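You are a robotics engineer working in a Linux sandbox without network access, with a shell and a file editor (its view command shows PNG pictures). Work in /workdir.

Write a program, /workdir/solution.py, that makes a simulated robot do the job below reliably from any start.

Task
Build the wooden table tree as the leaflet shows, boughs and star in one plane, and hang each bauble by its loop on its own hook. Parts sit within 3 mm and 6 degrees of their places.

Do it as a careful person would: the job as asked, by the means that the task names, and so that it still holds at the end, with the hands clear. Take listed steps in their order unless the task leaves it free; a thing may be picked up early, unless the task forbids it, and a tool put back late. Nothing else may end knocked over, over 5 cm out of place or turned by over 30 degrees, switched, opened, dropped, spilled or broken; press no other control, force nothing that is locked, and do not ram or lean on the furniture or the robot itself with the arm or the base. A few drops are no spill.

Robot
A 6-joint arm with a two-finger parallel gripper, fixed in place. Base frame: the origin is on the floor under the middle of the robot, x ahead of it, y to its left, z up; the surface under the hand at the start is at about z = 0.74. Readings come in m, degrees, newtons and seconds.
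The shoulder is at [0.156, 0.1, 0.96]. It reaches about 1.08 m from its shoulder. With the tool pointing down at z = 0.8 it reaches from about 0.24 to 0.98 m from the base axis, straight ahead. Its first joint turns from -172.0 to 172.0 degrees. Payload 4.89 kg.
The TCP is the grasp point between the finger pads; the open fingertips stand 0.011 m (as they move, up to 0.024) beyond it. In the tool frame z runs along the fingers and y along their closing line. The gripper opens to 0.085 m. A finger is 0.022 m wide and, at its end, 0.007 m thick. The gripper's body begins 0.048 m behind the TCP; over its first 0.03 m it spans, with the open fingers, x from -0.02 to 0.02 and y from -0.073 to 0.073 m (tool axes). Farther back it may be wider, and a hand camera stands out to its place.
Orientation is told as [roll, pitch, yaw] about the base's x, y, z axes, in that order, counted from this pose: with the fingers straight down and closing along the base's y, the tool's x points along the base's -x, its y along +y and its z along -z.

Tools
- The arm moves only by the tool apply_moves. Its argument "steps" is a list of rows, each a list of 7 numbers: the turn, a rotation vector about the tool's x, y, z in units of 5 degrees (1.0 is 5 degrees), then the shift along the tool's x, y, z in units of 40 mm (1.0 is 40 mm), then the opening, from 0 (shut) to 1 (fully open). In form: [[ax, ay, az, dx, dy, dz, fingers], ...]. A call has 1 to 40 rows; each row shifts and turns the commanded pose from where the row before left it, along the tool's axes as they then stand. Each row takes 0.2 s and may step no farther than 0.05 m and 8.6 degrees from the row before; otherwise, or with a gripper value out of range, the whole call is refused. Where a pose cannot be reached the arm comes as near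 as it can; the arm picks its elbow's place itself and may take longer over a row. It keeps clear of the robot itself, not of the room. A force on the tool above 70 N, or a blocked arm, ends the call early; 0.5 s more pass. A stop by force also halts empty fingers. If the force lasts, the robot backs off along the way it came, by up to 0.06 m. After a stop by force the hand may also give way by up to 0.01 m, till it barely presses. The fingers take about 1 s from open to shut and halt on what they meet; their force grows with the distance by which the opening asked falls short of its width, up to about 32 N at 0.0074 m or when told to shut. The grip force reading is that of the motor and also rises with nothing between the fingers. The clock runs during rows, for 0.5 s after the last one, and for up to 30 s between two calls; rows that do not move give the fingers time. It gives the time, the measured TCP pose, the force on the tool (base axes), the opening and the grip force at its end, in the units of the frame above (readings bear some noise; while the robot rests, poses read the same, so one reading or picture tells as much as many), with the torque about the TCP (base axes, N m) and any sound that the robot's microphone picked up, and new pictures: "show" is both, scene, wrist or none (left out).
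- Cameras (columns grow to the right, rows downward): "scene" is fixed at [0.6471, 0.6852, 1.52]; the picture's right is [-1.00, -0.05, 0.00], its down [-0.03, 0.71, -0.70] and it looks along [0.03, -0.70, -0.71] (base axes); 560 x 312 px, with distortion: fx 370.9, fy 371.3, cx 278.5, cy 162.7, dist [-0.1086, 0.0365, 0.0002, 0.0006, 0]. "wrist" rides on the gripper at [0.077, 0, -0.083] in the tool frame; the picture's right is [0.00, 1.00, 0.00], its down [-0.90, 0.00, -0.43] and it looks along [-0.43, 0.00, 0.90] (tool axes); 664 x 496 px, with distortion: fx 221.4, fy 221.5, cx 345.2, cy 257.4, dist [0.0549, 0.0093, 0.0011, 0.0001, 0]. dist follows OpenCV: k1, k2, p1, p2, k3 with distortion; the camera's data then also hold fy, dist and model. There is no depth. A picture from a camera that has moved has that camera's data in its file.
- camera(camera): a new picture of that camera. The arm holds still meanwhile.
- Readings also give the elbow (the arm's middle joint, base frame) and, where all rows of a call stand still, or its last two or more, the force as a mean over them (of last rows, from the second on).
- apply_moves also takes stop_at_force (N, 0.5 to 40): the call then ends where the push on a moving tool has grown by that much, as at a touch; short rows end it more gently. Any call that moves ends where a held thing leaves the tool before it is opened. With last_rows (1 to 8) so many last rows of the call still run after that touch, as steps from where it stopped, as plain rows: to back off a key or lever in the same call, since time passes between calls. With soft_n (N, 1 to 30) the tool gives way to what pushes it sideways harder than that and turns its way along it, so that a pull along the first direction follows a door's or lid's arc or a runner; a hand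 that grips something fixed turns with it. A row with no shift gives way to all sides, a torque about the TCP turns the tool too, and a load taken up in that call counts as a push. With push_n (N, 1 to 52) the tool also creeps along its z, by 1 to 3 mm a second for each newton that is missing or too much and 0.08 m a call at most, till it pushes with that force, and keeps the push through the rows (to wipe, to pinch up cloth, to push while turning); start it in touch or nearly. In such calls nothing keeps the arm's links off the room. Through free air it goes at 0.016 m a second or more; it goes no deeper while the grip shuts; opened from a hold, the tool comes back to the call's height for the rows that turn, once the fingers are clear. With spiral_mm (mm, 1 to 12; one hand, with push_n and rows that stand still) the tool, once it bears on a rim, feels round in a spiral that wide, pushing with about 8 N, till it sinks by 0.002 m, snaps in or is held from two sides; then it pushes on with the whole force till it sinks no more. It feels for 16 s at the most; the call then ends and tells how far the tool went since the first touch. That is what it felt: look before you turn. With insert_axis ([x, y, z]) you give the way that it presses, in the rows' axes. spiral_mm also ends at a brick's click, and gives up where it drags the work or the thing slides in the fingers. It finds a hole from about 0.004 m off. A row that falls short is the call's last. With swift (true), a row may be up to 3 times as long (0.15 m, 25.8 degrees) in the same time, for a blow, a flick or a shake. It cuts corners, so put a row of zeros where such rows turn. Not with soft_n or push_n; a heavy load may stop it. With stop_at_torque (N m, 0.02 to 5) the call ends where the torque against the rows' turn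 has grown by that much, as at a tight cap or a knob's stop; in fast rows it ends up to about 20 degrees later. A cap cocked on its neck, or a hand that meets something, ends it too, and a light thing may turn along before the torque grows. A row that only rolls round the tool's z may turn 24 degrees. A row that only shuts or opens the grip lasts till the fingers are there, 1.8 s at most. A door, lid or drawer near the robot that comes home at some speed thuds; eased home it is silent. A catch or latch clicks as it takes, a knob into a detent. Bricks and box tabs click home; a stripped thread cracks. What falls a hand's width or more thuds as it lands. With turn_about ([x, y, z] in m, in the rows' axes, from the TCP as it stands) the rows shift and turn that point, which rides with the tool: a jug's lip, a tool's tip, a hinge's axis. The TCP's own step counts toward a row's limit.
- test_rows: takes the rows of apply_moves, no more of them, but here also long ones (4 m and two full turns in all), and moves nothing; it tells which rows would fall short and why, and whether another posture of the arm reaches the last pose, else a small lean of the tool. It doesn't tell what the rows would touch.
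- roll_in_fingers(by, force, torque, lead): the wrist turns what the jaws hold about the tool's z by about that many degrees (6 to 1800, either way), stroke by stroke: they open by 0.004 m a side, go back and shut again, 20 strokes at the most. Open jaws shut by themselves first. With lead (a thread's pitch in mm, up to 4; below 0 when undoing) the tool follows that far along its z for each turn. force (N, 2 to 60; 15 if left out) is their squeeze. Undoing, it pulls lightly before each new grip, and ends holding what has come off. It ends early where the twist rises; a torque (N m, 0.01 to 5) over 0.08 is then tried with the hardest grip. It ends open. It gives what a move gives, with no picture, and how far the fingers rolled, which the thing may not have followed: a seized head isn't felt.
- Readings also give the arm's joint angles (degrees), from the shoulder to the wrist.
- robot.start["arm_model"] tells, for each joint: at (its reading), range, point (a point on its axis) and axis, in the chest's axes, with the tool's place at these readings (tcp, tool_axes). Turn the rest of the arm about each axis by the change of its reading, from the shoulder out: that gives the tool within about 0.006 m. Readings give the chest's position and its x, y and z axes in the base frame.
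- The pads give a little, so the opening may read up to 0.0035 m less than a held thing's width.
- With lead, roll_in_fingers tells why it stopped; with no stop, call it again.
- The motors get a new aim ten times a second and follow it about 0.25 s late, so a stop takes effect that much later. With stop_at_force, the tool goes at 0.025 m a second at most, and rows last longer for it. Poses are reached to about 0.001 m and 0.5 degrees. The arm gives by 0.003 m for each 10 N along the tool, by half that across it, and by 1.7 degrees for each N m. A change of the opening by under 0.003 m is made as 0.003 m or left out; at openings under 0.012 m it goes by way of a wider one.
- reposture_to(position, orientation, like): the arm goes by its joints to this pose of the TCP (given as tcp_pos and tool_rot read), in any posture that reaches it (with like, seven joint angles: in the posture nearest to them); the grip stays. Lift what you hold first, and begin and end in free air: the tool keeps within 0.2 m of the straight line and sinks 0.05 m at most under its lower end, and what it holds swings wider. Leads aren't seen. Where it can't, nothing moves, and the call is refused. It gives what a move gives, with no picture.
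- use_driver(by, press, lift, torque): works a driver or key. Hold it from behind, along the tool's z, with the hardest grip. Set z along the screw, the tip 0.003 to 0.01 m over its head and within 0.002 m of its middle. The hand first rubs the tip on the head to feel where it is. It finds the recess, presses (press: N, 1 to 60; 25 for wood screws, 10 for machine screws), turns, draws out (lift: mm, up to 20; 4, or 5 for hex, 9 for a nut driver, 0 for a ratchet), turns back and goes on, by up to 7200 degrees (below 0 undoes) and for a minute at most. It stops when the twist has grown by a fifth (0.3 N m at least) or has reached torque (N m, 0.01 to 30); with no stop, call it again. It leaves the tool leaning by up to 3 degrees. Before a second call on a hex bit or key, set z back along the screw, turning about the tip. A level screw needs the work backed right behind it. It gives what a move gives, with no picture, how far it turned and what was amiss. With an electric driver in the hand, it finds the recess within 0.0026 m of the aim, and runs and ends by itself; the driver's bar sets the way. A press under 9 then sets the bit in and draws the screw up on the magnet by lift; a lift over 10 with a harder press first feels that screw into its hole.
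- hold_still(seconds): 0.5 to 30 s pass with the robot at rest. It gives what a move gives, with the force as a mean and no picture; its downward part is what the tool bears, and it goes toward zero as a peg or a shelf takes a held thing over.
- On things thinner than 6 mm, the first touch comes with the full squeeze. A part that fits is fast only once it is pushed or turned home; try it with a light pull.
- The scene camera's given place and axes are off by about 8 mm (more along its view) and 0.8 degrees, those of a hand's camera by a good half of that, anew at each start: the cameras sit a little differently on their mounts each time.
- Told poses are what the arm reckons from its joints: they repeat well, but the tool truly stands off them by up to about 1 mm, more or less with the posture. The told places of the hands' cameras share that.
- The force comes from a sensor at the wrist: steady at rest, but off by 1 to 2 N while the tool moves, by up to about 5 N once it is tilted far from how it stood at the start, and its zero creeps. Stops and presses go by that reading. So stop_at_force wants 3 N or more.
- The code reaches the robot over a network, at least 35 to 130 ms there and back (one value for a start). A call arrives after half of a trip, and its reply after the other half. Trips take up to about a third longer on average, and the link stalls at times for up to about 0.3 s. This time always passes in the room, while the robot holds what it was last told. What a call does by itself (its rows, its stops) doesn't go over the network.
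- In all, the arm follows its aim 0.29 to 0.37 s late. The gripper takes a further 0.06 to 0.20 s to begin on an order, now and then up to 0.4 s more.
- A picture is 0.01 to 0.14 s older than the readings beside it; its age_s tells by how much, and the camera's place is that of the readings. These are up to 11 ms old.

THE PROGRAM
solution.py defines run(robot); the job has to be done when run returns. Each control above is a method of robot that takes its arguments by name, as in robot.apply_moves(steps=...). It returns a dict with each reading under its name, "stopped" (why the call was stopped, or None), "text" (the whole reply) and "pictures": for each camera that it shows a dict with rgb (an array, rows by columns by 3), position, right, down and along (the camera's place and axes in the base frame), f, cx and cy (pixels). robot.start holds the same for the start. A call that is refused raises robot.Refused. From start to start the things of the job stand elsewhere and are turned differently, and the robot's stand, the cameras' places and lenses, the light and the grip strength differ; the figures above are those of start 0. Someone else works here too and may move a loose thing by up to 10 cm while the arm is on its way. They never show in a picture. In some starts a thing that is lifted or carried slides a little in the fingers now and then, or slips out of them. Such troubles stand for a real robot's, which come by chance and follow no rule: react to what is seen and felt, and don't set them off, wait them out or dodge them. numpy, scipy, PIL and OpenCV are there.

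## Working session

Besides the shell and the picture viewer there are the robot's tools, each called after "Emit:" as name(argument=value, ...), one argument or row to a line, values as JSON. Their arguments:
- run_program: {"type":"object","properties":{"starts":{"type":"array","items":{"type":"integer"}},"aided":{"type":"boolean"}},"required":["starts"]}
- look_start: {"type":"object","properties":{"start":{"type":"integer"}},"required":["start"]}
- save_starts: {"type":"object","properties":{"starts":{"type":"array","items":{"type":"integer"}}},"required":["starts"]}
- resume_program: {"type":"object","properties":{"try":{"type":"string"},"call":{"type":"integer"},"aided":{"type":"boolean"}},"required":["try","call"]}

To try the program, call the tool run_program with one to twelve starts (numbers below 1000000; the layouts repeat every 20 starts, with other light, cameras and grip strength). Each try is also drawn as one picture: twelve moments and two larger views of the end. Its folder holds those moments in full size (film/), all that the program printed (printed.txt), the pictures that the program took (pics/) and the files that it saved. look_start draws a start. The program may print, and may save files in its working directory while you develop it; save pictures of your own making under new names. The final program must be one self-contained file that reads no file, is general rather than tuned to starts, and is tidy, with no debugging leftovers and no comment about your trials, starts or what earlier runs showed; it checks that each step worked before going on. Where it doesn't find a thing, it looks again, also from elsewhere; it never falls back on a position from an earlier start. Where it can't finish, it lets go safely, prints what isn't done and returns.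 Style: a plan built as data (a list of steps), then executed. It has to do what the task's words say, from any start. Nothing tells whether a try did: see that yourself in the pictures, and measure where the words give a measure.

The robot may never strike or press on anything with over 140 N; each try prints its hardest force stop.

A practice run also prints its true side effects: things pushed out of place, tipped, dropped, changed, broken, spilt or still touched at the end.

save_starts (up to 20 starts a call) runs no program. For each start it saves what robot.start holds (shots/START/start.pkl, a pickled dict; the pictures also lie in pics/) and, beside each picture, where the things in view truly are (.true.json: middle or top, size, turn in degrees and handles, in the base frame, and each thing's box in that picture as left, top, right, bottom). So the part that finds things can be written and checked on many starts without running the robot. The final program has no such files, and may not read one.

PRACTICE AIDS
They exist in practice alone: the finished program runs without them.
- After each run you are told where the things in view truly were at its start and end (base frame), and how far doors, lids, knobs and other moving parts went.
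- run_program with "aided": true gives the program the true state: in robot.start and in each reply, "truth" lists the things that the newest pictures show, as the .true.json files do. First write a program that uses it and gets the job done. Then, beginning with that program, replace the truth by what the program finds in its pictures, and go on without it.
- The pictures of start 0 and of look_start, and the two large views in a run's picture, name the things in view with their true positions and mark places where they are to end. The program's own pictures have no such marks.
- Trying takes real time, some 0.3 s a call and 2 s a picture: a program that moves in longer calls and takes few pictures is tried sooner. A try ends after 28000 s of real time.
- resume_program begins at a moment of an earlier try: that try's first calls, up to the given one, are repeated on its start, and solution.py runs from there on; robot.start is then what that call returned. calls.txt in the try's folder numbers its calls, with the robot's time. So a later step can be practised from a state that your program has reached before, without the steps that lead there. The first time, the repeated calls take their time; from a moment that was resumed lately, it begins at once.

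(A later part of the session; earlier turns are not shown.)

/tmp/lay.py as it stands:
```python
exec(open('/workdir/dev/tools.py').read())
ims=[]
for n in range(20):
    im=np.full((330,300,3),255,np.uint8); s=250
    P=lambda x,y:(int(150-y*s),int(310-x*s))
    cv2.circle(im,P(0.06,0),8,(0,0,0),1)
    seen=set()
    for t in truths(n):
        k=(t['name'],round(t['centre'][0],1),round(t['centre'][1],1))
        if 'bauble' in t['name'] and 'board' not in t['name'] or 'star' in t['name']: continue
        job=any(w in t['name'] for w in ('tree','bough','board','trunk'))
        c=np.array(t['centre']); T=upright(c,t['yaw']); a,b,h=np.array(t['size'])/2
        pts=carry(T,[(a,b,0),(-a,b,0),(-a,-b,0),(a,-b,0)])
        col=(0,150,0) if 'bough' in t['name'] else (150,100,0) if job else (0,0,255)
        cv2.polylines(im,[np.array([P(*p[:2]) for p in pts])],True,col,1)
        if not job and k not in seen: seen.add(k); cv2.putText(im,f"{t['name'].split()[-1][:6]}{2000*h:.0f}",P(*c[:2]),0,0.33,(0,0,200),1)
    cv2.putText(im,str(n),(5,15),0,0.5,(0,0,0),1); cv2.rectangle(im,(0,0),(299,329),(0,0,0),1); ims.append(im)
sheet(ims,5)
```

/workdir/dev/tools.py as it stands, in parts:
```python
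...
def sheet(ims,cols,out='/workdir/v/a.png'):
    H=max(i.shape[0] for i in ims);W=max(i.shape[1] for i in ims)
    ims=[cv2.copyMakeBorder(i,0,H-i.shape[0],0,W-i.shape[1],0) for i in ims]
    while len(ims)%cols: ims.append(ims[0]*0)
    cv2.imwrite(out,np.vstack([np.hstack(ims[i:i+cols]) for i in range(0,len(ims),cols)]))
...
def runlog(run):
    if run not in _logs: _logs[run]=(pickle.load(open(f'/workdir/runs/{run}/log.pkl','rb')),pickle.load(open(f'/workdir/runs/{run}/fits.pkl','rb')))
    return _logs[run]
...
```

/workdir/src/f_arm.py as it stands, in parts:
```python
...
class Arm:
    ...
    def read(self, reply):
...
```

```bash
cd /workdir && cat src/i_job.py dev/harness.py
```

```text
# ---------------------------------------------------------------- the job

LOOSE = (5, 5, 2, 6, 6, 10)  # the slack of a part that has fallen or is new in its place
SLIDES = (np.arange(-4, 4.1, 4 / 3), 0, np.arange(-20, 4.1), 0, np.arange(-18, 18.1, 1.2), 0)
PECKS = [0.9 * MM * math.sqrt(i) * heading(137.5 * i) for i in range(12)]
WIGGLE = ((1, 0, 3), (0, 1, -3), (-1, 0, 3), (0, -1, -3), (0, 0, 0))  # mm along x and y, degrees about z
PUSH = 5.0  # newtons
ROUNDS = 8  # how often a step may be taken up


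class Job(Bench):
    """Carries out the plan's steps."""

    def __init__(self, robot):
        super().__init__(robot)
        self.width = 0.0  # of the load, between the fingers
        self.last_seen = {}  # the places of the parts that are lost
        self.ways_back = {}  # for each part, the step that lays it back where it stood

    def prepare(self):
        self.survey()
        for step in PLAN:
            onto = self.carriers[step.part]
            T = inverse(self.where(onto)) @ self.where(step.part)
            self.ways_back[step.part] = Step("lay", step.part, onto, tuple(T[:3, 3]), T[2, 3] + 0.03, yaw=yaw_of(T))

    def choose_plane(self):
        """Of the two planes that the square trunk allows, takes the one in which the rest is easier."""
        def cost(turn):
            things, total = dict(self.things), 0.0
            things["trunk"] = (TRUNK, self.where("trunk") @ pose(turn=turn * Z))
            for step in PLAN[1:]:
                way = best_way(step, things, grips(KINDS[step.part], things[step.part][1]))
                total += 100 if way is None else way[0] ** 2
                things[step.part] = (KINDS[step.part].shape, things[step.onto][1] @ pose(step.place))
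            return total
        self.put("trunk", self.where("trunk") @ pose(turn=min((0, 90), key=cost) * Z))

    # ------------------------------------------------------------ how things stand

    def pose_of(self, part):
        return self.where(part) if part in self.things else self.arm.pose @ self.load[1]

    def way(self, step):
        if self.load:
            return best_way(step, self.things, [Grip(0.0, inverse(self.load[1]), self.width)])
        return best_way(step, self.things, grips(KINDS[step.part], self.where(step.part)))

    def home(self, step):
        """The part's pose in its place; of those that look alike, the one that it is nearest to."""
        homes = [self.where(step.onto) @ upright(step.place, step.yaw + yaw) for yaw in range(0, 360, KINDS[step.part].period)]
        return min(homes, key=lambda T: apart(T, self.pose_of(step.part))[1])

    def is_threaded(self, step):
        x, y, z = carry(inverse(self.where(step.onto)), self.pose_of(step.part)[:3, 3])
        return step.action == "seat" and math.hypot(x, y) < 6 * MM and z < step.top and tilt_of(self.pose_of(step.part)) < FALLEN

    def is_done(self, step):
        tolerance = (8 * MM, 180) if step.action == "hang" else (3 * MM, 6)
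        return {step.part, step.onto} <= set(self.things) and is_near(self.where(step.part), self.home(step), *tolerance)

    def is_holding(self):
        self.arm.move(rest=3)
        return self.arm.gap > self.width - 6 * MM

    def lose(self, part):
        self.last_seen[part] = self.pose_of(part)[:3, 3]
        self.things.pop(part, None)

    def seek(self, step):
        """Looks for a lost part, first in its place or holder if it was lost there; tells whether it was found."""
        kind, lost_at, back = KINDS[step.part], self.last_seen[step.part], self.ways_back[step.part]
        for move in [step] + [back] * (kind.shape in (TRUNK, STAR)):
            home = self.where(move.onto) @ upright(move.place, move.yaw)
            if norm(home[:2, 3] - lost_at[:2]) < 0.05:
                views = self.screened(self.views_round(carry(home, kind.middle * Z), 0.1 + kind.middle))
                spans = (0, 0, np.arange(0, max(move.mouth - move.place[2], 0) / MM + 5, 2), 0, 0, (-5, 0, 5))
                starts = scan(kind.shape, [home @ pose(turn=yaw * Z) for yaw in range(-75, 91, 15)], views, spans)
                found = best_fit(kind.shape, starts, views, (3, 3, 2, 4, 4, 5))
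                if found.support > SEEN:
                    self.note(step.part, found.pose, move.onto)
                    return True
        searched = []
        for place in [lost_at] + [carry(self.where(move.onto), move.place) for move in (PLAN[0], *self.ways_back.values())]:
            if all(norm(place[:2] - other[:2]) > 0.15 for other in searched):
                searched.append(place)
                if self.find_fallen(step.part, place):
                    return True
        return False

    def check_load(self, name, *views):
        """Measures how the part sits in the fingers, where it may have slid."""
        shape, held = self.load
        views = [view.behind(*self.others()).from_tool() for view in views]
        slack = {BAUBLE: (1, 1.5, 2, 6, 1.5, 8), TRUNK: (2, 2, 0.7, 2, 0.7, 2)}.get(shape, (0.5, 2, 0.4, 2, 0.5, 2))
        found = fit(shape, held, views, slack)
        if found.support < 0.9:
            if shape is BAUBLE:
                about = pose(held[:3, 3])
                starts = [held] + scan(BALL, [held], views, (0, 0, np.arange(-18, 8.1), 0, 0, 0), about, 4)
                ball = best_fit(BALL, starts, views, (0.7, 1, 2, 0, 0, 0), (3, 2, 2), about).pose
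                slid = best_fit(shape, [ball @ pose(turn=roll * X) for roll in (0, -7, 7, -14, 14)], views, slack, (4, 3, 2, 2))
            else:
                about = pose(PADS, azimuth(self.arm.pose[2, [2, 0]]) * Y)  # at the pads, with z up
                slid = best_fit(shape, scan(shape, [held], views, SLIDES, about, 16), views, (1.5, 2, 3, 2, 3, 2), (4, 3, 2, 2), about)
            found = slid if slid.support > found.support + 0.08 else found
        if found.support < SEEN - 0.1:
            raise Trouble(f"the {name} does not sit in the fingers as it should")
        self.load = (shape, found.pose)

    # ------------------------------------------------------------ picking up and letting go

    def take(self, step):
        name, kind, arm = step.part, KINDS[step.part], self.arm
        slack = LOOSE if name in self.last_seen else kind.slack
        turns = (0, 20, -20, 40, -40) if kind.shape is TRUNK else (0,)
        for _ in range(5):
            way, before = self.way(step), self.where(name)
            if way is None:
                raise Trouble(f"the {name} cannot be reached")
            grasp, width = before @ way[1].tool, way[1].width
            arm.opening = opening_for(kind, width)
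            views = self.glances(hover(grasp, kind), 0.045, 0.0)
            if not self.measure(name, views, slack, turns):
                if name in self.last_seen or not self.follow(name) or self.where(name) is before:
                    self.lose(name)
                    raise Trouble(f"the {name} is not where it was")
            elif is_near(before, self.where(name), 0.01, 12):
                change, pads = self.where(name) @ inverse(before), carry(grasp, PADS)
                if self.close_on(name, upright(carry(change, pads), turn_of(change)[2]) @ pose(-pads) @ grasp, width, views, slack):
                    if not self.is_threaded(step):
                        arm.go(shifted(arm.pose, 0.05 * Z), stride=0.01)
                    return
        raise Trouble(f"the {name} would not be picked up")

    def close_on(self, name, grasp, width, views, slack):
        """Goes in on a part and grips it if it is still there; tells whether the fingers hold it."""
        kind, arm = KINDS[name], self.arm
        if (arm.feel(hover(grasp, kind), grasp, stride=0.005, rest=2, show="wrist")
                and fit(kind.shape, self.where(name), self.screened([arm.view], name), slack, (2, 2)).support > SEEN - 0.1):
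            self.measure(name, views + [arm.view], slack)
            held = squared(kind, inverse(arm.pose) @ self.where(name))
            arm.fingers(0.0)
            if abs(arm.gap - width + 1.5 * MM) < 3 * MM:
                self.load, self.width = (kind.shape, held), width
                del self.things[name]
                return True
            arm.fingers(opening_for(kind, width))
        arm.move(hover(grasp, kind), stride=0.01)
        return False

    def let_go(self, step):
        """Opens the fingers, backs off and looks where the part has stayed."""
        arm = self.arm
        self.note(step.part, self.pose_of(step.part), step.onto)
        self.load = None
        arm.fingers(release_for(step, self.width))
        view = arm.look(backed_off(arm.pose), stride=0.012)
        if step.action == "hang":
            self.put(step.part, self.home(step))
        slack = (3, 3, 2, 8, 8, 15) if step.action == "hang" else (1, 1, 1, 1, 1, 2)
        if step.action == "lay" or not self.measure(step.part, [view], slack):
            self.lose(step.part)

    # ------------------------------------------------------------ bringing a part to its place

    def line_up(self, step):
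        """Brings the load near the way into its place and measures both; gives the load's poses along that way."""
        looked_from = None
        for _ in range(5):
            way = self.way(step)
            if way is None:
                raise Trouble(f"the {step.part} cannot be brought to its place")
            stages = [self.where(step.onto) @ stage for stage in lead_in(step, way[2])]
            front = stages[0] @ inverse(self.load[1])
            if looked_from is not None and is_near(front, looked_from, 0.025, 30):
                return stages
            views = self.peeks(front, step.onto, step.place) if step.action == "hang" else self.glances(front, 0.045, -0.045)
            self.check_load(step.part, *views)
            looked_from = front
            if step.action != "lay" and not self.measure_onto(step.onto, views):
                if not self.follow(step.onto):
                    raise Trouble(f"the {step.onto} is not where it was")
                looked_from = front if step.action == "hang" else None
        raise Trouble(f"the {step.onto} would not stay in its place")

    def measure_onto(self, name, views):
        if name == "trunk":
            return self.measure(name, views, (3, 3, 0.3, 1, 1, 1), height=0.03)
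        if name != "foot":
            return self.measure(name, views, (3, 3, 0.7, 1.5, 2, 2))
        if not self.measure(name, views, (4, 4, 0, 0, 0, 3), (0, 15, -15)):
            return False
        self.put(name, fit(FOOT_HOLE, self.where(name), self.screened(views, name), (1, 1, 0, 0, 0, 3), (3, 2, 2)).pose)
        return True

    def off(self, T):
        """Where the load is, seen from a pose."""
        return (inverse(T) @ self.arm.pose @ self.load[1])[:3, 3]

    def aim(self, T):
        """Brings the load to a pose; the arm moves in small jumps, so it may take a second go."""
        for _ in range(2):
            self.arm.go(T @ inverse(self.load[1]), stride=0.01, rest=1)
            if np.abs(self.off(T)[:2]).max() < 0.5 * MM:
                break

    def slide(self, T, height, stride, force=TOUCH):
        """Moves the load along a pose's z till it touches or has this height there; gives the height reached."""
        self.arm.feel(shifted(self.arm.pose, (height - self.off(T)[2]) * T[:3, 2]), stride=stride, force=force)
        return self.off(T)[2]

    def wiggle(self, home):
        """Presses lightly and works the load about, which frees it where it has jammed."""
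        now, grip = home @ pose(self.off(home)), inverse(self.load[1])
        self.arm.go(*[now @ pose((x * MM, y * MM, -2 * MM), turn * Z) @ grip for x, y, turn in WIGGLE])

    def enter(self, step, home):
        """Feels for the mouth of the close fit and works the load into it; failing that, takes it off again."""
        mouth = step.mouth - step.place[2]
        for i, peck in enumerate(PECKS):
            if self.off(home)[2] < mouth - 5 * MM:
                break
            if i % 4 == 0:
                self.slide(home, mouth + 8 * MM, 0.005)
                self.check_load(step.part, self.arm.look(self.arm.pose))
                if self.off(home)[2] > mouth + 14 * MM:
                    break
            self.aim(home @ pose(peck + (mouth + 3 * MM) * Z))
            if self.slide(home, mouth - 8 * MM, 0.0012, PUSH) > mouth - 5 * MM:
                self.wiggle(home)
                self.slide(home, mouth - 8 * MM, 0.0012, PUSH)
        if self.off(home)[2] > mouth - 5 * MM:
            self.aim(home @ pose((self.off(home)[2] + 3 * MM) * Z))
            self.slide(home, step.top + 0.03 - step.place[2], 0.005)
            raise Trouble(f"the {step.part} does not go in")

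    def seat(self, step):
        if not self.is_threaded(step):
            self.arm.go(self.line_up(step)[0] @ inverse(self.load[1]), stride=0.02)
        home = self.home(step)
        self.enter(step, home)
        for force in (PUSH, PUSH, 1.5 * PUSH, 2 * PUSH, 3 * PUSH):
            if self.off(home)[2] < 6 * MM or self.slide(home, 4 * MM, 0.004, force) < 6 * MM:
                self.slide(home, -4 * MM, 0.0012, force + PUSH / 2)
            self.check_load(step.part, self.arm.look(self.arm.pose))
            if self.off(home)[2] < 1.8 * MM:
                break
            self.wiggle(home)

    def hang(self, step):
        arm, stages = self.arm, self.line_up(step)
        tool = [stage @ inverse(self.load[1]) for stage in stages]

        def check_loop(stage):
            self.check_load(step.part, arm.view)
            if norm(carry(self.pose_of(step.part), LOOP_HEIGHT * Z) - carry(stage, LOOP_HEIGHT * Z)) > 4 * MM:
                raise Trouble(f"the {step.part}'s loop is off the line of its hook")

        arm.look(*(self.way_to(tool[0]) or tool[:1]), stride=0.02)
        check_loop(stages[0])
        tool = [stage @ inverse(self.load[1]) for stage in stages]
        try:
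            if not arm.feel(*tool[:3], stride=0.004, rest=2, show="wrist"):
                raise Trouble(f"the {step.part} has met something on the way to its hook")
            check_loop(stages[2])
        except Trouble:
            if self.is_holding():
                arm.move(*[T for T in tool[1::-1] if apart(T, tool[2])[0] > apart(arm.pose, tool[2])[0]], stride=0.004)
            raise
        arm.feel(stages[3] @ inverse(self.load[1]), stride=0.002)

    def lay(self, step):
        above, down = (stage @ inverse(self.load[1]) for stage in self.line_up(step))
        self.arm.go(above, stride=0.02)
        self.arm.feel(down, stride=0.003)

    # ------------------------------------------------------------ seeing a step through

    def perform(self, step):
        if not self.load:
            self.take(step)
        getattr(self, step.action)(step)
        self.let_go(step)

    def carry_out(self, step):
        """Works at a step till it is done; tells whether it is.

        A part that lies or is held so that it cannot go to its place is first laid back where it came from.
        """
        for _ in range(ROUNDS):
            try:
                if not (self.load or step.part in self.things or self.seek(step)):
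                    print(f"The {step.part} is nowhere to be seen.")
                    return False
                if self.is_done(step):
                    return True
                self.perform(step if self.is_threaded(step) or self.way(step) else self.ways_back[step.part])
            except Trouble as trouble:
                print(f"Setback: {trouble}.")
                if self.load and not self.is_holding():
                    self.lose(step.part)
                    self.load = None
                    self.arm.fingers(opening_for(KINDS[step.part], self.width))
        if self.load:
            self.set_down(step)
        return self.is_done(step)

    def set_down(self, step):
        """Lets go of a part that will not go to its place: back where it came from, else on what is under it."""
        with contextlib.suppress(Trouble):
            if not self.is_threaded(step):
                self.perform(self.ways_back[step.part])
        if self.load:
            self.arm.move(shifted(self.arm.pose, (TABLE - self.arm.pose[2, 3]) * Z), stride=0.004, stop_at_force=TOUCH)
            with contextlib.suppress(Trouble):
                self.let_go(step)

    def fallen_since(self, steps):
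        """Looks the tree over, and gives up for lost the baubles of these steps that do not show on their hooks."""
        views = self.views_round(carry(self.where("trunk"), TRUNK_HEIGHT / 2 * Z), 0.2)
        gone = [step for step in steps if not self.measure(step.part, views, (3, 3, 2, 5, 5, 15))]
        if gone:
            self.follow("foot")
        for step in gone:
            self.lose(step.part)
        return gone

    def work_through(self, plan, done):
        """Carries out the plan and adds its steps to a set as they are done; all builds on the seated parts."""
        for step in plan:
            if self.carry_out(step):
                done.add(step)
            elif step.action == "seat":
                return
            if step.part == "trunk":
                self.choose_plane()
        gone = self.fallen_since([step for step in plan if step.action == "hang" and step in done])
        done.difference_update(gone)
        done.update(filter(self.carry_out, gone))


def run(robot):
    job, done = Job(robot), set()
    try:
        job.prepare()
        job.work_through(PLAN, done)
    except (Trouble, robot.Refused) as trouble:
        print(f"Stopped: {trouble}")
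    left = [step.part for step in PLAN if step not in done]
    print("Not done: " + ", ".join(left) if left else "The tree is built and its baubles hang.")

import pickle as _pickle, time as _time, traceback as _tb
np.set_printoptions(precision=2,suppress=True,linewidth=200)
_trace=open('trace.txt','w')
def _t(*a): print(*a,file=_trace,flush=True)
def _sp(T): return f"{np.round(T[:3,3]*1000,2)} yaw {yaw_of(T):.2f} up {np.round(np.degrees(T[:2,2]),2)}"
class _Spy:
    def __init__(s,robot): s._r=robot; s.log=[dict(robot.start,call='start',n=0)]; s.start=robot.start; s.Refused=robot.Refused; s.n=0; s.seen={}; s.fits=[]
    def __getattr__(s,name):
        f=getattr(s._r,name)
        def call(**kw):
            r=f(**kw); s.n+=1
            s.log.append(dict(r,call=name,n=s.n,args={k:v for k,v in kw.items()}))
            opts={k:v for k,v in kw.items() if k!='steps'}
            if name=='apply_moves': _t(f"    #{s.n} t={r['time']} {len(kw['steps'])}r {opts or ''} {np.round(np.array(r['tcp_pos'])*1000,1)} F{r['contact_force']} gap {r['finger_gap']} {r['stopped'] or ''} {[v for k,v in r.items() if k.startswith('out of reach')] or ''} {r.get('sound') or ''}")
            return r
        return call
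_names={id(v):k for k,v in globals().items() if isinstance(v,Shape)}; _names.update({id(k.shape):n for n,k in KINDS.items() if 'bough' in n})
_fit=fit; _depth=[0]
def fit(shape,T,views,slack,*a,**k):
    f=_fit(shape,T,views,slack,*a,**k)
    if not _depth[0]:
        D=inverse(T)@f.pose; _t(f"  fit{len(SPY.fits)} {_names.get(id(shape))} v{len(views)} sup {f.support:.2f} moved {D[:3,3]*1000} {turn_of(D)} -> {_sp(f.pose)}")
        SPY.fits.append(dict(shape=_names.get(id(shape)),T=T,slack=slack,a=a,k=k,pose=f.pose,support=f.support,views=[(v.n,v.camera,[(_names.get(id(s)),P) for s,P in v.blockers[1:]]) for v in views]))
    return f
_bf=best_fit
def best_fit(shape,starts,views,slack,*a,**k):
    starts=list(starts); _depth[0]+=1
    try: fs=[fit(shape,T,views,slack,*a,**k) for T in starts]
    finally: _depth[0]-=1
    return fit(shape,starts[int(np.argmax([f.support for f in fs]))],views,slack,*a,**k)
_vi=View.__init__
def _vinit(self,*a,**k): _vi(self,*a,**k); self.n=SPY.n
View.__init__=_vinit
def _quiet(f):
    def g(*a,**k):
        _depth[0]+=1; t=_time.time()
        try: r=f(*a,**k)
        finally: _depth[0]-=1
        _t(f"  {f.__name__} {_names.get(id(getattr(a[0],'shape',None)),'')} {'None' if r is None else _sp(r) if isinstance(r,np.ndarray) else ''} {_time.time()-t:.1f}s"); return r
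    return g
find,find_board,find_leaflet=_quiet(find),_quiet(find_board),_quiet(find_leaflet)
_bw=best_way
def best_way(step,things,holds):
    t=_time.time(); r=_bw(step,things,holds)
    if _depth[0]: return r
    _t(f"  way {step.action} {step.part} {'None' if r is None else f'cost {r[0]:.2f} lean {180-tilt_of(r[1].tool):.0f} grip {r[1].tool[:3,3]*1000} att {turn_of(r[2])}'} {_time.time()-t:.1f}s"); return r
def _traced(cls,name):
    f=getattr(cls,name)
    def g(self,*a,**k):
        _t(f"== {name} {getattr(a[0],'part',a[0] if isinstance(a[0],str) else '') if a else ''} after #{SPY.n}")
        try: return f(self,*a,**k)
        except Trouble as e: _t(f"!! {name}: {e}"); raise
    setattr(cls,name,g)
for _n in ('survey','take','seat','hang','let_go','lay','seek','follow','find_fallen','fallen_since','set_down'):
    if hasattr(Job,_n): _traced(Job,_n)
_cp=Job.choose_plane
def _cpq(self):
    _depth[0]+=1
    try: _cp(self)
    finally: _depth[0]-=1
Job.choose_plane=_cpq
_cl=Job.check_load
def _clq(self,name,*views):
    h=self.load[1]; r=_cl(self,name,*views); D=inverse(h)@self.load[1]; _t(f"  load {'SLID' if abs(D[2,3])>.002 else ''} {D[:3,3]*1000} {turn_of(D)}"); return r
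Job.check_load=_clq
_run=run
def run(robot):
    spy=_Spy(robot); globals()['SPY']=spy; t=_time.time()
    try: _run(spy)
    except Exception: _t(_tb.format_exc()); raise
    finally:
        _pickle.dump(spy.log,open('log.pkl','wb')); _pickle.dump(spy.fits,open('fits.pkl','wb')); _t(f'real {_time.time()-t:.0f}s cpu {_time.process_time():.0f}s')
_sg=sightings
def sightings(*a,**k):
    t=_time.time(); r=_sg(*a,**k); _t('  sightings',[_sp(T) for T in r[:4]],f'{_time.time()-t:.1f}s'); return r
```

```bash
cd /workdir && cat dev/tools.py dev/show.py dev/tr.sh dev/t16.py dev/replay.py dev/lay.py; ls dev runs | head -200
```

```text
import sys,pickle,glob,os,json
sys.path.insert(0,'/workdir/dev')
for f in sorted(glob.glob('/workdir/src/*.py')): exec(compile(open(f).read(),f,'exec'),globals())
np.set_printoptions(precision=2,suppress=True,linewidth=180)
def tool_of(r):
    T=pose(r['tcp_pos']); T[:3,:3]=Rotation.from_euler('xyz',r['tool_rot'],degrees=True).as_matrix()@np.diag([-1.,1,-1]); return T
def loadviews(run,mount):
    return [View(r['pictures']['wrist'],mount,tool_of(r),r['finger_gap']) for r in pickle.load(open(f'/workdir/runs/{run}/log.pkl','rb')) if isinstance(r,dict) and r.get('pictures') and 'wrist' in r['pictures']]
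def draw(view,items,sc=3,crop=True,pad=25,size=None,hand=False):
    im=np.ascontiguousarray(view.image.astype(np.uint8)[...,::-1]); im=(255*(im/255.)**0.8).astype(np.uint8)
    im=cv2.resize(im,None,fx=sc,fy=sc,interpolation=cv2.INTER_CUBIC); allp=[]
    for shape,T in items:
        idx,px,n,w=marks_in_sight(view,shape.seen_from(carry(inverse(T),view.eye)),T); allp.append(px)
        for p in px: cv2.circle(im,tuple(np.round(((p+.5)*sc-.5)*16).astype(int)),16,(255,0,255),-1,cv2.LINE_AA,4)
    if hand:
        s,T=view.blockers[0]
        for c in s.corners:
            P=carry(T,c); P=np.concatenate([a+(b-a)*np.linspace(0,1,12)[:,None] for a in P for b in P]); P=P[(P-view.eye)@view.camera[:3,2]>0.01]
            cv2.polylines(im,[cv2.convexHull((view.project(P)*sc).astype(np.int32))],True,(0,255,255),1)
    if crop and allp and len(np.concatenate(allp)):
        p=np.concatenate(allp); c=(p.min(0)+p.max(0))/2; h=(p.max(0)-p.min(0)).max()/2+pad
        im=cv2.getRectSubPix(im,(int(2*h*sc),int(2*h*sc)),tuple(float(x) for x in c*sc))
    if size: im=cv2.resize(im,(size,int(size*im.shape[0]/im.shape[1])),interpolation=cv2.INTER_AREA)
    return im
def sheet(ims,cols,out='/workdir/v/a.png'):
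    H=max(i.shape[0] for i in ims);W=max(i.shape[1] for i in ims)
    ims=[cv2.copyMakeBorder(i,0,H-i.shape[0],0,W-i.shape[1],0) for i in ims]
    while len(ims)%cols: ims.append(ims[0]*0)
    cv2.imwrite(out,np.vstack([np.hstack(ims[i:i+cols]) for i in range(0,len(ims),cols)]))
def sp(T): return f"{np.round(T[:3,3]*1000,2)} yaw {yaw_of(T):.2f} up {np.round(np.degrees(T[:2,2]),2)}"
def survey_run(n): return [os.path.basename(p) for p in glob.glob(f'/workdir/runs/00[789]_start{n}')][0]
def survey(n,mount=None): return loadviews(survey_run(n),mount)
def truths(n):
    out={}
    for r in pickle.load(open(f'/workdir/runs/{survey_run(n)}/log.pkl','rb')):
        for t in r.get('truth',[]): out[t['name'],tuple(t['centre'])]=t
    return list(out.values())
def true_of(ts,name): return [t for t in ts if name in t['name']]
SHAPES={k:v for k,v in list(globals().items()) if isinstance(v,Shape)}; SHAPES.update({n:k.shape for n,k in KINDS.items() if 'bough' in n})
_logs={}
def runlog(run):
    if run not in _logs: _logs[run]=(pickle.load(open(f'/workdir/runs/{run}/log.pkl','rb')),pickle.load(open(f'/workdir/runs/{run}/fits.pkl','rb')))
    return _logs[run]
def fitviews(run,i):
    L,F=runlog(run); f=F[i]; V=[]
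    for n,cam,bl in f['views']:
        r=L[n]; v=View(r['pictures']['wrist'],None,tool_of(r),r['finger_gap']); v.camera=cam; v.n=n; V.append(v.behind(*[(SHAPES[s],P) for s,P in bl if s]))
    return f,V
exec(open('/workdir/dev/tools.py').read())
# show.py size cols run:fit[:view] ...   (size<0: whole picture)
size,cols=int(sys.argv[1]),int(sys.argv[2]); ims=[]; run=None
for a in sys.argv[3:]:
    p=a.split(':')
    if '_' in p[0]: run=p.pop(0)
    f,V=fitviews(run,int(p[0]))
    for v in (V if len(p)<2 else [V[int(p[1])]]):
        im=np.ascontiguousarray(draw(v,[(SHAPES[f['shape']],f['pose'])],sc=4 if size>0 else 2,crop=size>0,size=abs(size))[::-1,::-1]); cv2.putText(im,f"{p[0]} #{v.n} {f['support']:.2f}",(3,14),0,0.5,(255,255,0),1); ims.append(im)
sheet(ims,cols)
#!/bin/bash
# tr.sh run from_pattern [lines]
awk -v p="$2" '$0~p{f=1} f' /workdir/runs/$1/trace.txt | sed "s/stopped in row \([0-9]*\): the force on the tool changed.*/STOP\1/; s/{.stop_at_force.: [0-9.]*/sf/; s/.show.: .wrist./pic/; s/doubt \[[^]]*\]//; s/[{},]//g; s/  */ /g" | cut -c1-170 | head -${3:-60}
exec(open('/workdir/dev/tools.py').read())
import time
def world(n):
    ts=truths(n); g=lambda name,z,i=0:upright((*true_of(ts,name)[i]['centre'][:2],z),true_of(ts,name)[i]['yaw'])
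    W={'table':(TABLETOP,pose((0,0,TABLE))),'leaflet':(LEAFLET,g('leaflet',TABLE)@pose((0,-.0997,0))),'foot':(FOOT,g('foot',TABLE)),'board':(BOARD,g('board',TABLE)),'holder':(HOLDER,g('stepped',TABLE)),'trunk':(TRUNK,g('stepped',.745)),'star':(STAR,g('star',.766))}
    for b in BOUGH_HALVES: W[b]=(KINDS[b].shape,g(b.split()[0],TABLE))
    for c in BAUBLE_BOUGHS:
        for i in (0,1): W[f'{c} bauble {i+1}']=(BAUBLE,g('looped '+c,.776,i))
    return W
def lean(G): return round(180-tilt_of(G))
if __name__=='__main__':
  for n in range(int(sys.argv[1]),20,2):
    best=None
    for plane in (0,90):
        W=world(n); out=f'{n:2d} {plane:2d} '; t0=time.time(); tot=0
        for s in PLAN:
            k=KINDS[s.part]; w=best_way(s,W,grips(k,W[s.part][1])); tot+=100 if w is None else w[0]**2
            out+=(' --      ' if w is None else f'{w[0]:4.1f}({lean(w[1].tool)}'+(f',{-w[1].tool[0,3]*1000:.0f})' if 'bough' in s.part else ')'))
            W[s.part]=(k.shape,W[s.onto][1]@upright(s.place,plane if s.part=='trunk' else 0))
        out+=f' {time.time()-t0:.1f}s'
        if best is None or tot<best[0]: best=(tot,out)
    print(best[1])
import sys,pickle,os,types
# replays a logged run through its own solution.py and saves every route() question
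def load(run):
    src=open(f'/workdir/runs/{run}/solution.py').read().split('\nimport pickle as _pickle')[0]
    m=types.ModuleType('sol'); sys.modules['sol']=m; exec(compile(src,'sol','exec'),m.__dict__); return m
class Done(Exception): pass
class Fake:
    class Refused(Exception): pass
    def __init__(s,run): s.L=pickle.load(open(f'/workdir/runs/{run}/log.pkl','rb')); s.start=s.L[0]; s.n=0
    def __getattr__(s,name):
        def call(**kw):
            s.n+=1
            if s.n>=len(s.L): raise Done
            return s.L[s.n]
        return call
if __name__=='__main__':
  for run in sys.argv[1:]:
    m=load(run); R=Fake(run); Q=[]; r0=m.route
    names={id(v):k for k,v in m.__dict__.items() if isinstance(v,m.Shape)}; names.update({id(k.shape):n for n,k in m.KINDS.items() if 'bough' in n})
    def route(things,start,goal,gap,load):
        r=r0(things,start,goal,gap,load); Q.append(dict(n=R.n,things=[(names[id(s)],T) for s,T in things],start=start,goal=goal,gap=gap,load=load and (names[id(load[0])],load[1]),ok=r is not None)); return r
    m.route=route
    try: m.run(R)
    except Done: pass
    pickle.dump(Q,open(f'/workdir/runs/{run}/routes.pkl','wb'))
import json,glob,numpy as np,cv2
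def truth(n):
    out={}
    for f in sorted(glob.glob(f'/workdir/shots/{n}/pics/*.true.json')):
        t=json.load(open(f))
        for x in t['things']: out[(x['name'],tuple(x['centre']))]=x
    return list(out.values())
if __name__=='__main__':
    ims=[]
    for n in range(20):
        im=np.full((400,330,3),255,np.uint8); P=lambda p:(int(15+p[0]*250),int(200-p[1]*250))
        cv2.circle(im,P((0.06,0)),15,(0,0,0),1)
        for x in truth(n):
            c=np.array(x['centre'][:2]); a=np.radians(x['yaw']); u=np.array([np.cos(a),np.sin(a)]); v=np.array([-u[1],u[0]]); s=x['size']
            col=(0,140,0) if 'bough' in x['name'] else (0,0,255) if 'red' in x['name'] else (255,0,0) if 'blue' in x['name'] else (0,160,220) if 'star' in x['name'] else (90,90,90)
            if 'foot' in x['name']:
                cv2.circle(im,P(c),21,(0,90,160),1); cv2.line(im,P(c-u*.085),P(c+u*.085),(0,90,160)); cv2.line(im,P(c-v*.085),P(c+v*.085),(0,90,160))
            else: cv2.polylines(im,[np.array([P(c+i*u*s[0]/2+j*v*s[1]/2) for i,j in((1,1),(1,-1),(-1,-1),(-1,1))])],True,col,1)
        cv2.putText(im,str(n),(5,20),0,0.7,(0,0,0),2); cv2.rectangle(im,(0,0),(329,399),(200,200,200)); ims.append(im)
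    cv2.imwrite('/workdir/v/a.png',np.vstack([np.hstack(ims[i:i+5]) for i in range(0,20,5)]))
    for n in range(20): print(n,len(truth(n)),sorted({x['name'] for x in truth(n)}-{x['name'] for x in truth(0)}),sorted({x['name'] for x in truth(0)}-{x['name'] for x in truth(n)}))
dev:
base.py
cal0.py
db.sh
e1.py
e2.py
eye0.npy
harness.py
lay.py
meas0.py
meas1.py
mont.py
mounts.pkl
replay.py
show.py
t1.py
t10.py
t11.py
t12.py
t13.py
t14.py
t15.py
t16.py
t17.py
t18.py
t19.py
t2.py
t20.py
t21.py
t22.py
t23.py
t24.py
t25.py
t26.py
t27.py
t28.py
t29.py
t3.py
t30.py
t31.py
t32.py
t33.py
t34.py
t35.py
t36.py
t37.py
t4.py
t5.py
t6.py
t7.py
t8.py
t9.py
tools.py
tr.sh
v1_solution.py
vis0.py
x1.py
x2.py
x3.py
x4.py
x5.py
x6.py
x7.py
x8.py
x_common.py
xb.sh

runs:
002_start0
003_start0
004_start0
005_start0
006_start0
007_start0
007_start1
007_start3
007_start4
008_start10
008_start11
008_start2
008_start5
008_start6
008_start7
008_start8
008_start9
009_start12
009_start13
009_start14
009_start15
009_start16
009_start17
009_start18
009_start19
010_start0
011_start1
011_start2
011_start4
011_start5
012_start2
013_start2
014_start1
015_start2
015_start3
015_start4
015_start5
016_start5
017_start10
017_start11
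017_start12
017_start13
017_start6
017_start7
017_start8
017_start9
018_start14
018_start15
018_start16
018_start17
019_start23
019_start24
019_start25
019_start26
019_start27
019_start28
019_start33
019_start34
019_start35
019_start36
019_start37
019_start38
020_start24
020_start30
021_start23
021_start24
021_start25
021_start33
```

```bash
cd /workdir && bash dev/tr.sh 021_start24 "take long" 90; grep -n "fit" runs/021_start33/trace.txt | sed -n 105,145p | cut -c1-170
```

```text
== take long bough after #29
 way seat long bough cost 0.75 lean 45 grip [17.37 0. 27.65] att [ 0. 0. 180.] 0.3s
 #30 t=116.2 19r pic [802.4 160.5 817.6] F[0.2 0.3 -0.6] gap 0.0445 
 #31 t=117.7 4r pic [772.8 126.6 818.6] F[0.0 1.0 -0.3] gap 0.0445 
 fit10 long bough v2 sup 0.88 moved [ 0.08 -0.02 0.75] [0. 0. 0.02] -> [785.23 115.08 740.75] yaw 137.75 up [0. 0.]
 #32 t=121.6 15r sf pic [772.9 126.8 768.7] F[1.1 0.9 0.5] gap 0.0445 
 fit11 long bough v1 sup 0.66 moved [ 0.77 0.03 -0.08] [ 0. 0. -0.1] -> [784.64 115.58 740.66] yaw 137.65 up [0. 0.]
 fit12 long bough v3 sup 0.82 moved [0.1 0.01 0.04] [ 0. 0. -0.07] -> [785.15 115.15 740.79] yaw 137.68 up [0. 0.]
 #33 t=123.5 2r [772.9 126.8 768.9] F[0.7 1.6 1.5] gap 0.0239 
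 #34 t=125.4 6r [772.2 126.4 818.8] F[0.7 0.3 -0.5] gap 0.0239 
== seat long bough after #34
 way seat long bough cost 0.05 lean 45 grip [16.91 0. 27.91] att [ 0. 0. 180.] 0.0s
 #35 t=133.5 36r pic [ 533.5 -177.9 1071.7] F[-0.6 -1.5 1.3] gap 0.0239 
 #36 t=135.2 5r pic [ 616.2 -217.5 1071.3] F[-0.7 -1.2 1.5] gap 0.0239 
 fit13 long bough v2 sup 0.69 moved [0.13 0.25 0.06] [ 0.24 0.08 -0.2 ] -> [ 7.95 -0.25 31.53] yaw 0.29 up [-40.6 0.24]
 fit14 long bough v2 sup 0.82 moved [-1.65 0.15 4.25] [-0.31 2.44 -0.16] -> [ 9.18 -0.15 30.6 ] yaw 0.23 up [-40.63 -0.31]
 load [ 1.66 0.15 -0.16] [-0.31 0.04 -0.16]
 fit15 TRUNK v2 sup 0.00 moved [-0. 0. -0.] [0. 0. 0.] -> [ 578.01 -181.03 747.47] yaw 65.13 up [ 0.76 -0.33]
== follow trunk after #36
 #37 t=141.6 23r pic [ 554.3 -113.5 1151.4] F[0.5 0.3 -0.9] gap 0.0239 
 #38 t=144.2 9r pic [ 511.7 -157.9 1152.5] F[0.3 0.6 -0.4] gap 0.0239 
 #39 t=146.7 9r pic [ 518. -219.8 1151. ] F[0.2 -0.2 0.3] gap 0.0239 
 fit16 None v3 sup 0.49 moved [ 0.35 -2.34 0.03] [ 0. 0. -0.18] -> [ 602.95 -318.53 740.03] yaw 45.27 up [0. 0.]
!! seat: the trunk is not where it was
 #40 t=150.0 3r [ 518. -219.7 1151.1] F[0.3 -0.1 0.6] gap 0.0239 
 way seat long bough cost 0.05 lean 45 grip [15.22 -0.25 28.08] att [ 0. 0. 180.] 0.0s
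== seat long bough after #40
 way seat long bough cost 0.05 lean 45 grip [15.22 -0.25 28.08] att [ 0. 0. 180.] 0.0s
 #41 t=152.8 10r pic [ 535. -177.7 1071.1] F[-0.6 -1.4 1.1] gap 0.0239 
 #42 t=154.5 5r pic [ 616.6 -215.3 1072. ] F[0.0 -1.0 1.6] gap 0.0239 
 fit17 long bough v2 sup 0.74 moved [ 0.03 -0.16 -0.02] [ 0.08 -0.02 -0.02] -> [ 9.21 0.02 30.59] yaw 0.26 up [-40.64 -0.23]
 fit18 long bough v2 sup 0.72 moved [-4.01 -0.34 2.1 ] [-0.06 1.08 0.11] -> [ 9.52 0.17 30.44] yaw 0.08 up [-40.71 -0.36]
 load [ 0.03 -0.16 -0.02] [ 0.08 -0.02 -0.02]
 fit19 TRUNK v2 sup 0.00 moved [-0. 0. -0.] [0. 0. 0.] -> [ 578.01 -181.03 747.47] yaw 65.13 up [ 0.76 -0.33]
== follow trunk after #42
 #43 t=160.9 23r pic [ 553.6 -114.4 1151.8] F[0.7 0.3 -0.9] gap 0.0239 
 #44 t=163.5 9r pic [ 510.8 -157.9 1151.5] F[0.3 -0.1 -0.4] gap 0.0239 
 #45 t=166.2 9r pic [ 517.7 -219.8 1151.4] F[-0.4 0.3 0.8] gap 0.0239 
 fit20 None v3 sup 0.51 moved [-0.26 0.64 0.06] [ 0. 0. -0.28] -> [ 603.13 -318.12 740.06] yaw 45.18 up [0. 0.]
!! seat: the trunk is not where it was
 #46 t=169.4 3r [ 517.8 -219.8 1151.2] F[-0.5 -0.1 0.1] gap 0.0239 
 way seat long bough cost 0.05 lean 45 grip [15.2 -0.05 28.09] att [ 0. 0. 180.] 0.0s
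== seat long bough after #46
 way seat long bough cost 0.05 lean 45 grip [15.2 -0.05 28.09] att [ 0. 0. 180.] 0.0s
 #47 t=172.1 10r pic [ 535.4 -177.3 1072. ] F[0.0 -0.8 1.3] gap 0.0239 
 #48 t=173.9 5r pic [ 616.4 -215.8 1071.3] F[-0.4 -1.3 0.8] gap 0.0239 
 fit21 long bough v2 sup 0.70 moved [-0.08 0.38 -0.23] [ 0.28 -0.18 -0.01] -> [ 9.32 -0.36 30.8 ] yaw 0.28 up [-40.77 0.05]
 fit22 long bough v2 sup 0.75 moved [-3.5 0.03 0.76] [-0.15 -0.03 0.25] -> [ 9.73 -0.03 30.4 ] yaw -0.10 up [-40.66 -0.38]
 load [-0.08 0.38 -0.23] [ 0.28 -0.18 -0.01]
 fit23 TRUNK v2 sup 0.00 moved [-0. 0. -0.] [0. 0. 0.] -> [ 578.01 -181.03 747.47] yaw 65.13 up [ 0.76 -0.33]
== follow trunk after #48
 #49 t=180.3 23r pic [ 553.6 -114.3 1151.8] F[0.7 0.8 -1.4] gap 0.0239 
 #50 t=182.9 9r pic [ 511.9 -158. 1151.8] F[0.7 0.5 -0.3] gap 0.0239 
 #51 t=185.4 9r pic [ 517. -219.9 1151.4] F[-0.1 -0.3 -0.2] gap 0.0239 
 fit24 None v3 sup 0.53 moved [-1.68 2.57 0.03] [0. 0. 0.59] -> [ 603.49 -319.02 740.03] yaw 46.04 up [0. 0.]
!! seat: the trunk is not where it was
 #52 t=188.6 3r [ 517. -219.8 1151.4] F[0.0 -0.1 -0.6] gap 0.0239 
 way seat long bough cost 0.05 lean 45 grip [15.37 -0.28 28.27] att [ 0. 0. 180.] 0.0s
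== seat long bough after #52
 way seat long bough cost 0.05 lean 45 grip [15.37 -0.28 28.27] att [ 0. 0. 180.] 0.0s
 #53 t=191.3 10r pic [ 534.9 -177.6 1072.9] F[-0.2 -1.7 1.1] gap 0.0239 
 #54 t=193.1 5r pic [ 617.1 -215.8 1070.5] F[-0.9 -1.0 1.1] gap 0.0239 
 fit25 long bough v2 sup 0.71 moved [-0.11 0.46 -0.17] [ 0.7 0.02 -0.23] -> [ 9.36 -0.82 31. ] yaw 0.60 up [-40.75 0.75]
 fit26 long bough v2 sup 0.80 moved [-2.87 0.43 0.62] [ 0.48 -0.03 -0.22] -> [10.38 -0.79 30.25] yaw 0.59 up [-40.79 0.53]
 load [ 1.14 0.44 -0.37] [ 0.48 -0.03 -0.22]
 fit27 TRUNK v2 sup 0.00 moved [-0. 0. -0.] [0. 0. 0.] -> [ 578.01 -181.03 747.47] yaw 65.13 up [ 0.76 -0.33]
== follow trunk after #54
 #55 t=199.5 23r pic [ 553.3 -114. 1152. ] F[0.4 0.5 -1.3] gap 0.0239 
 #56 t=202.0 9r pic [ 511. -158.2 1151.2] F[0.9 -0.3 -0.1] gap 0.0239 
 #57 t=204.6 9r pic [ 517.7 -219.6 1151.5] F[0.2 -0.4 0.1] gap 0.0239 
 fit28 None v3 sup 0.51 moved [-1.34 3.03 0.05] [ 0. 0. -0.18] -> [ 603.4 -318.46 740.05] yaw 45.27 up [0. 0.]
!! seat: the trunk is not where it was
 #58 t=207.7 3r [ 517.9 -219.3 1151.4] F[0.1 -0.2 0.2] gap 0.0239 
 way seat long bough cost 0.05 lean 45 grip [14.25 -0.42 28.64] att [ 0. 0. 180.] 0.0s
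== seat long bough after #58
 way seat long bough cost 0.05 lean 45 grip [14.25 -0.42 28.64] att [ 0. 0. 180.] 0.0s
 #59 t=210.6 11r pic [ 535.2 -176.7 1072.8] F[-0.3 -1.1 1.3] gap 0.0239 
 #60 t=212.4 5r pic [ 616.5 -214.5 1071.8] F[0.1 -1.0 1.3] gap 0.0239 
 fit29 long bough v2 sup 0.61 moved [-0.1 -0.42 -0.24] [-0.72 -0.05 0.24] -> [10.48 -0.37 30.5 ] yaw 0.25 up [-40.82 -0.18]
 fit30 long bough v2 sup 0.59 moved [-1.88 -0.63 1.99] [-0.57 1.12 0.36] -> [ 9.44 -0.15 31.45] yaw 0.07 up [-40.84 -0.03]
 load [-0.1 -0.42 -0.24] [-0.72 -0.05 0.24]
 fit31 TRUNK v2 sup 0.00 moved [-0. 0. -0.] [0. 0. 0.] -> [ 578.01 -181.03 747.47] yaw 65.13 up [ 0.76 -0.33]
== follow trunk after #60
 #61 t=218.7 23r pic [ 554.8 -113.5 1151.6] F[0.9 0.3 -1.2] gap 0.0239 
 #62 t=221.2 9r pic [ 510.9 -157.9 1151.9] F[0.3 -0.2 -0.8] gap 0.0239 
 #63 t=223.7 9r pic [ 517.6 -219.6 1151.2] F[-0.6 -0.7 -0.4] gap 0.0239 
 fit32 None v3 sup 0.49 moved [-1.72 3.77 0. ] [0. 0. 0.35] -> [ 602.61 -318.21 740. ] yaw 45.80 up [0. 0.]
!! seat: the trunk is not where it was
 #64 t=226.9 3r [ 517.6 -219.6 1151.3] F[-0.6 -0.3 0.1] gap 0.0239 
 way seat long bough cost 0.05 lean 45 grip [14.37 -0.42 28.87] att [ 0. 0. 180.] 0.0s
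346:  fit104 BAUBLE v1 sup 0.83 moved [-0.07 -0.02  0.1 ] [ 0.8   0.05 -0.07] -> [ 4.12 -0.38 17.31] yaw 179.88 up [-28.95  -3.57]
349:  fit105 BAUBLE v1 sup 0.77 moved [0.04 0.06 0.26] [-0.31  0.11 -0.29] -> [ 4.   -0.34 17.04] yaw -179.74 up [-29.05  -3.22]
350:  fit106 BALL v1 sup 0.83 moved [-0.04  0.05  0.26] [-0. -0.  0.] -> [ 4.06 -0.34 17.01] yaw 179.93 up [-28.94  -3.54]
351:  fit107 BAUBLE v1 sup 0.77 moved [0.04 0.01 0.01] [-0.31  0.11 -0.29] -> [ 4.02 -0.34 17.02] yaw -179.75 up [-29.05  -3.23]
357:  fit108 BAUBLE v1 sup 0.80 moved [-0.13  0.43 -0.8 ] [1.1  0.63 0.08] -> [ 361.31 -475.52  865.21] yaw -161.49 up [-0.95  0.95]
363:  fit109 BAUBLE v2 sup 0.93 moved [ 0.64 -0.38  0.07] [-0.28  0.66  0.14] -> [  82.8  -488.54  776.07] yaw -179.95 up [-0.66 -0.28]
365:  fit110 BAUBLE v1 sup 0.78 moved [1.37 0.29 0.23] [-0.07 -0.38 -0.  ] -> [  81.43 -488.84  776.29] yaw -179.95 up [-0.28 -0.35]
366:  fit111 BAUBLE v3 sup 0.84 moved [-0.13 -0.08  0.15] [ 0.06 -0.04 -0.26] -> [  82.93 -488.46  776.22] yaw 179.79 up [-0.63 -0.22]
374:  fit112 BAUBLE v2 sup 0.53 moved [-0.15  0.69  3.04] [-0.42  0.03 -1.63] -> [ 2.68  0.7  15.33] yaw -160.53 up [-29.17   0.27]
375:  fit113 BALL v2 sup 0.71 moved [-0.23  0.54  0.55] [ 0. -0. -0.] -> [ 4.04  0.58 13.42] yaw -162.37 up [-29.05  -0.12]
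376:  fit114 BAUBLE v2 sup 0.59 moved [-0.03  0.02  0.09] [0.19 0.09 1.12] -> [ 4.02  0.6  13.32] yaw -163.63 up [-29.08  -0.33]
378:  fit115 short bough v2 sup 0.87 moved [ 0.74 -0.23  0.04] [ 0.12 -0.36 -0.2 ] -> [ 273.11 -503.99  956.87] yaw -161.78 up [-0.05  0.12]
381:  fit116 BAUBLE v1 sup 0.49 moved [ 0.01 -0.68 -0.16] [-1.74 -0.04  0.51] -> [ 2.92  0.04 15.37] yaw -161.11 up [-29.55   1.95]
382:  fit117 BALL v1 sup 0.62 moved [ 0.12 -0.63 -0.19] [-0. -0.  0.] -> [ 2.84  0.05 15.46] yaw -160.53 up [-29.17   0.27]
383:  fit118 BAUBLE v1 sup 0.51 moved [-0.05 -0.1  -0.01] [-1.99 -0.05  0.54] -> [ 2.91 -0.03 15.43] yaw -161.15 up [-29.59   2.19]
391:  fit119 BAUBLE v2 sup 0.48 moved [-0.63 -0.43  0.24] [0.33 0.06 0.37] -> [ 3.19  0.47 14.75] yaw -160.93 up [-29.14  -0.07]
392:  fit120 BALL v2 sup 0.61 moved [-0.88 -0.5   0.99] [-0. -0.  0.] -> [ 3.03  0.48 14.97] yaw -160.53 up [-29.17   0.27]
393:  fit121 BAUBLE v2 sup 0.55 moved [-0.57 -0.26  0.18] [5.33 0.11 0.68] -> [ 3.45  0.42 14.47] yaw -161.25 up [-29.69   1.82]
401:  fit122 BAUBLE v2 sup 0.53 moved [-0.45 -0.19  0.27] [1.07 0.07 1.63] -> [ 2.96  0.65 14.85] yaw -162.36 up [-28.97  -0.78]
402:  fit123 BALL v2 sup 0.64 moved [-0.84 -0.28  1.07] [-0. -0.  0.] -> [ 2.9   0.68 14.96] yaw -160.53 up [-29.17   0.27]
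403:  fit124 BAUBLE v2 sup 0.57 moved [-0.35 -0.15  0.09] [5.42 0.08 0.06] -> [ 3.17  0.65 14.68] yaw -160.57 up [-29.62   1.76]
405:  fit125 short bough v2 sup 0.89 moved [ 0.19 -0.14  0.  ] [0.16 0.05 0.09] -> [ 272.89 -503.91  956.87] yaw -161.69 up [-0.15  0.25]
408:  fit126 BAUBLE v1 sup 0.58 moved [-0.12 -1.01 -0.46] [-2.67 -0.07  0.83] -> [ 3.53 -0.29 15.07] yaw -163.32 up [-29.49   1.81]
409:  fit127 BALL v1 sup 0.59 moved [-0.06 -0.4   0.06] [-0.  0. -0.] -> [ 3.08  0.28 14.72] yaw -162.36 up [-28.97  -0.78]
410:  fit128 BAUBLE v1 sup 0.62 moved [ 0.04 -0.63 -0.52] [-6.01 -0.11 -0.01] -> [ 3.48 -0.27 15.18] yaw -162.36 up [-28.64  -1.7 ]
413:  fit129 BAUBLE v1 sup 0.51 moved [ 0.06  0.18 -0.  ] [-0.14  0.    0.11] -> [ 3.44 -0.13 15.13] yaw -163.44 up [-29.52   1.95]
414:  fit130 BALL v1 sup 0.66 moved [-0.02  0.14  0.06] [ 0. -0. -0.] -> [ 3.48 -0.15 15.03] yaw -163.32 up [-29.49   1.81]
415:  fit131 BAUBLE v1 sup 0.53 moved [ 0.1  -0.05 -0.02] [ 3.46  0.11 -0.52] -> [ 3.42 -0.22 15.08] yaw -162.71 up [-30.21   5.21]
425:  fit132 BAUBLE v2 sup 0.59 moved [-0.16  0.68  0.6 ] [1.9  0.17 1.41] -> [ 3.22  0.43 14.57] yaw -164.88 up [-29.26  -0.08]
426:  fit133 BALL v2 sup 0.64 moved [-0.29  0.63  0.52] [ 0. -0. -0.] -> [ 3.38  0.41 14.57] yaw -163.32 up [-29.49   1.81]
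427:  fit134 BAUBLE v2 sup 0.60 moved [-0.08  0.02  0.15] [1.94 0.16 1.38] -> [ 3.36  0.46 14.4 ] yaw -164.85 up [-29.24  -0.11]
429:  fit135 short bough v2 sup 0.88 moved [-0.26 -0.08 -0.4 ] [-0.45 -0.16 -0.1 ] -> [ 273.12 -503.76  956.48] yaw -161.79 up [ 0.15 -0.13]
432:  fit136 BAUBLE v1 sup 0.53 moved [ 0.24  0.25 -1.01] [-1.16 -0.02 -0.4 ] -> [ 3.49  0.62 15.59] yaw -164.44 up [-29.47   1.05]
433:  fit137 BALL v1 sup 0.69 moved [ 0.46  0.15 -1.01] [-0. -0. -0.] -> [ 3.32  0.47 15.7 ] yaw -164.88 up [-29.26  -0.08]
434:  fit138 BAUBLE v1 sup 0.55 moved [ 0.18  0.22 -0.17] [-1.01 -0.01 -0.47] -> [ 3.21  0.65 15.96] yaw -164.35 up [-29.44   0.91]
437:  fit139 BAUBLE v1 sup 0.56 moved [ 0.09 -0.63  0.19] [-0.87 -0.04  0.26] -> [ 3.44 -0.   15.38] yaw -164.74 up [-29.6    1.91]
438:  fit140 BALL v1 sup 0.54 moved [ 0.18 -0.27 -0.06] [ 0. -0. -0.] -> [ 3.41  0.32 15.69] yaw -164.44 up [-29.47   1.05]
439:  fit141 BAUBLE v1 sup 0.61 moved [-0.08 -0.33  0.32] [-4.64 -0.07  0.09] -> [ 3.41 -0.02 15.37] yaw -164.54 up [-28.93  -1.23]
445:  fit142 BAUBLE v1 sup 0.71 moved [ 0.36  0.1  -1.48] [-0.06  1.76 -1.72] -> [ 215.88 -522.39  928.7 ] yaw 16.49 up [1.81 0.46]
452:  fit143 BAUBLE v2 sup 0.78 moved [ 0.63 -0.55  0.2 ] [ 0.72 -0.33 -1.45] -> [  22.82 -488.28  776.2 ] yaw 178.45 up [0.34 0.71]
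454:  fit144 BAUBLE v1 sup 0.73 moved [ 0.13 -0.16  0.04] [-0.36  1.    1.14] -> [  22.69 -488.12  776.24] yaw 179.60 up [-0.67  0.37]
```

```bash
cd /workdir && python dev/show.py 400 3 021_start33:112 116 129 97 && cp v/a.png v/b.png && python - <<'E'
exec(open('/workdir/dev/tools.py').read())
L,F=runlog('021_start24')
ims=[np.ascontiguousarray(L[n]['pictures']['wrist']['rgb'][::-1,::-1,::-1]) for n in (35,36,37,38)]
sheet(ims,2)
E
```

```text
(no output)
```

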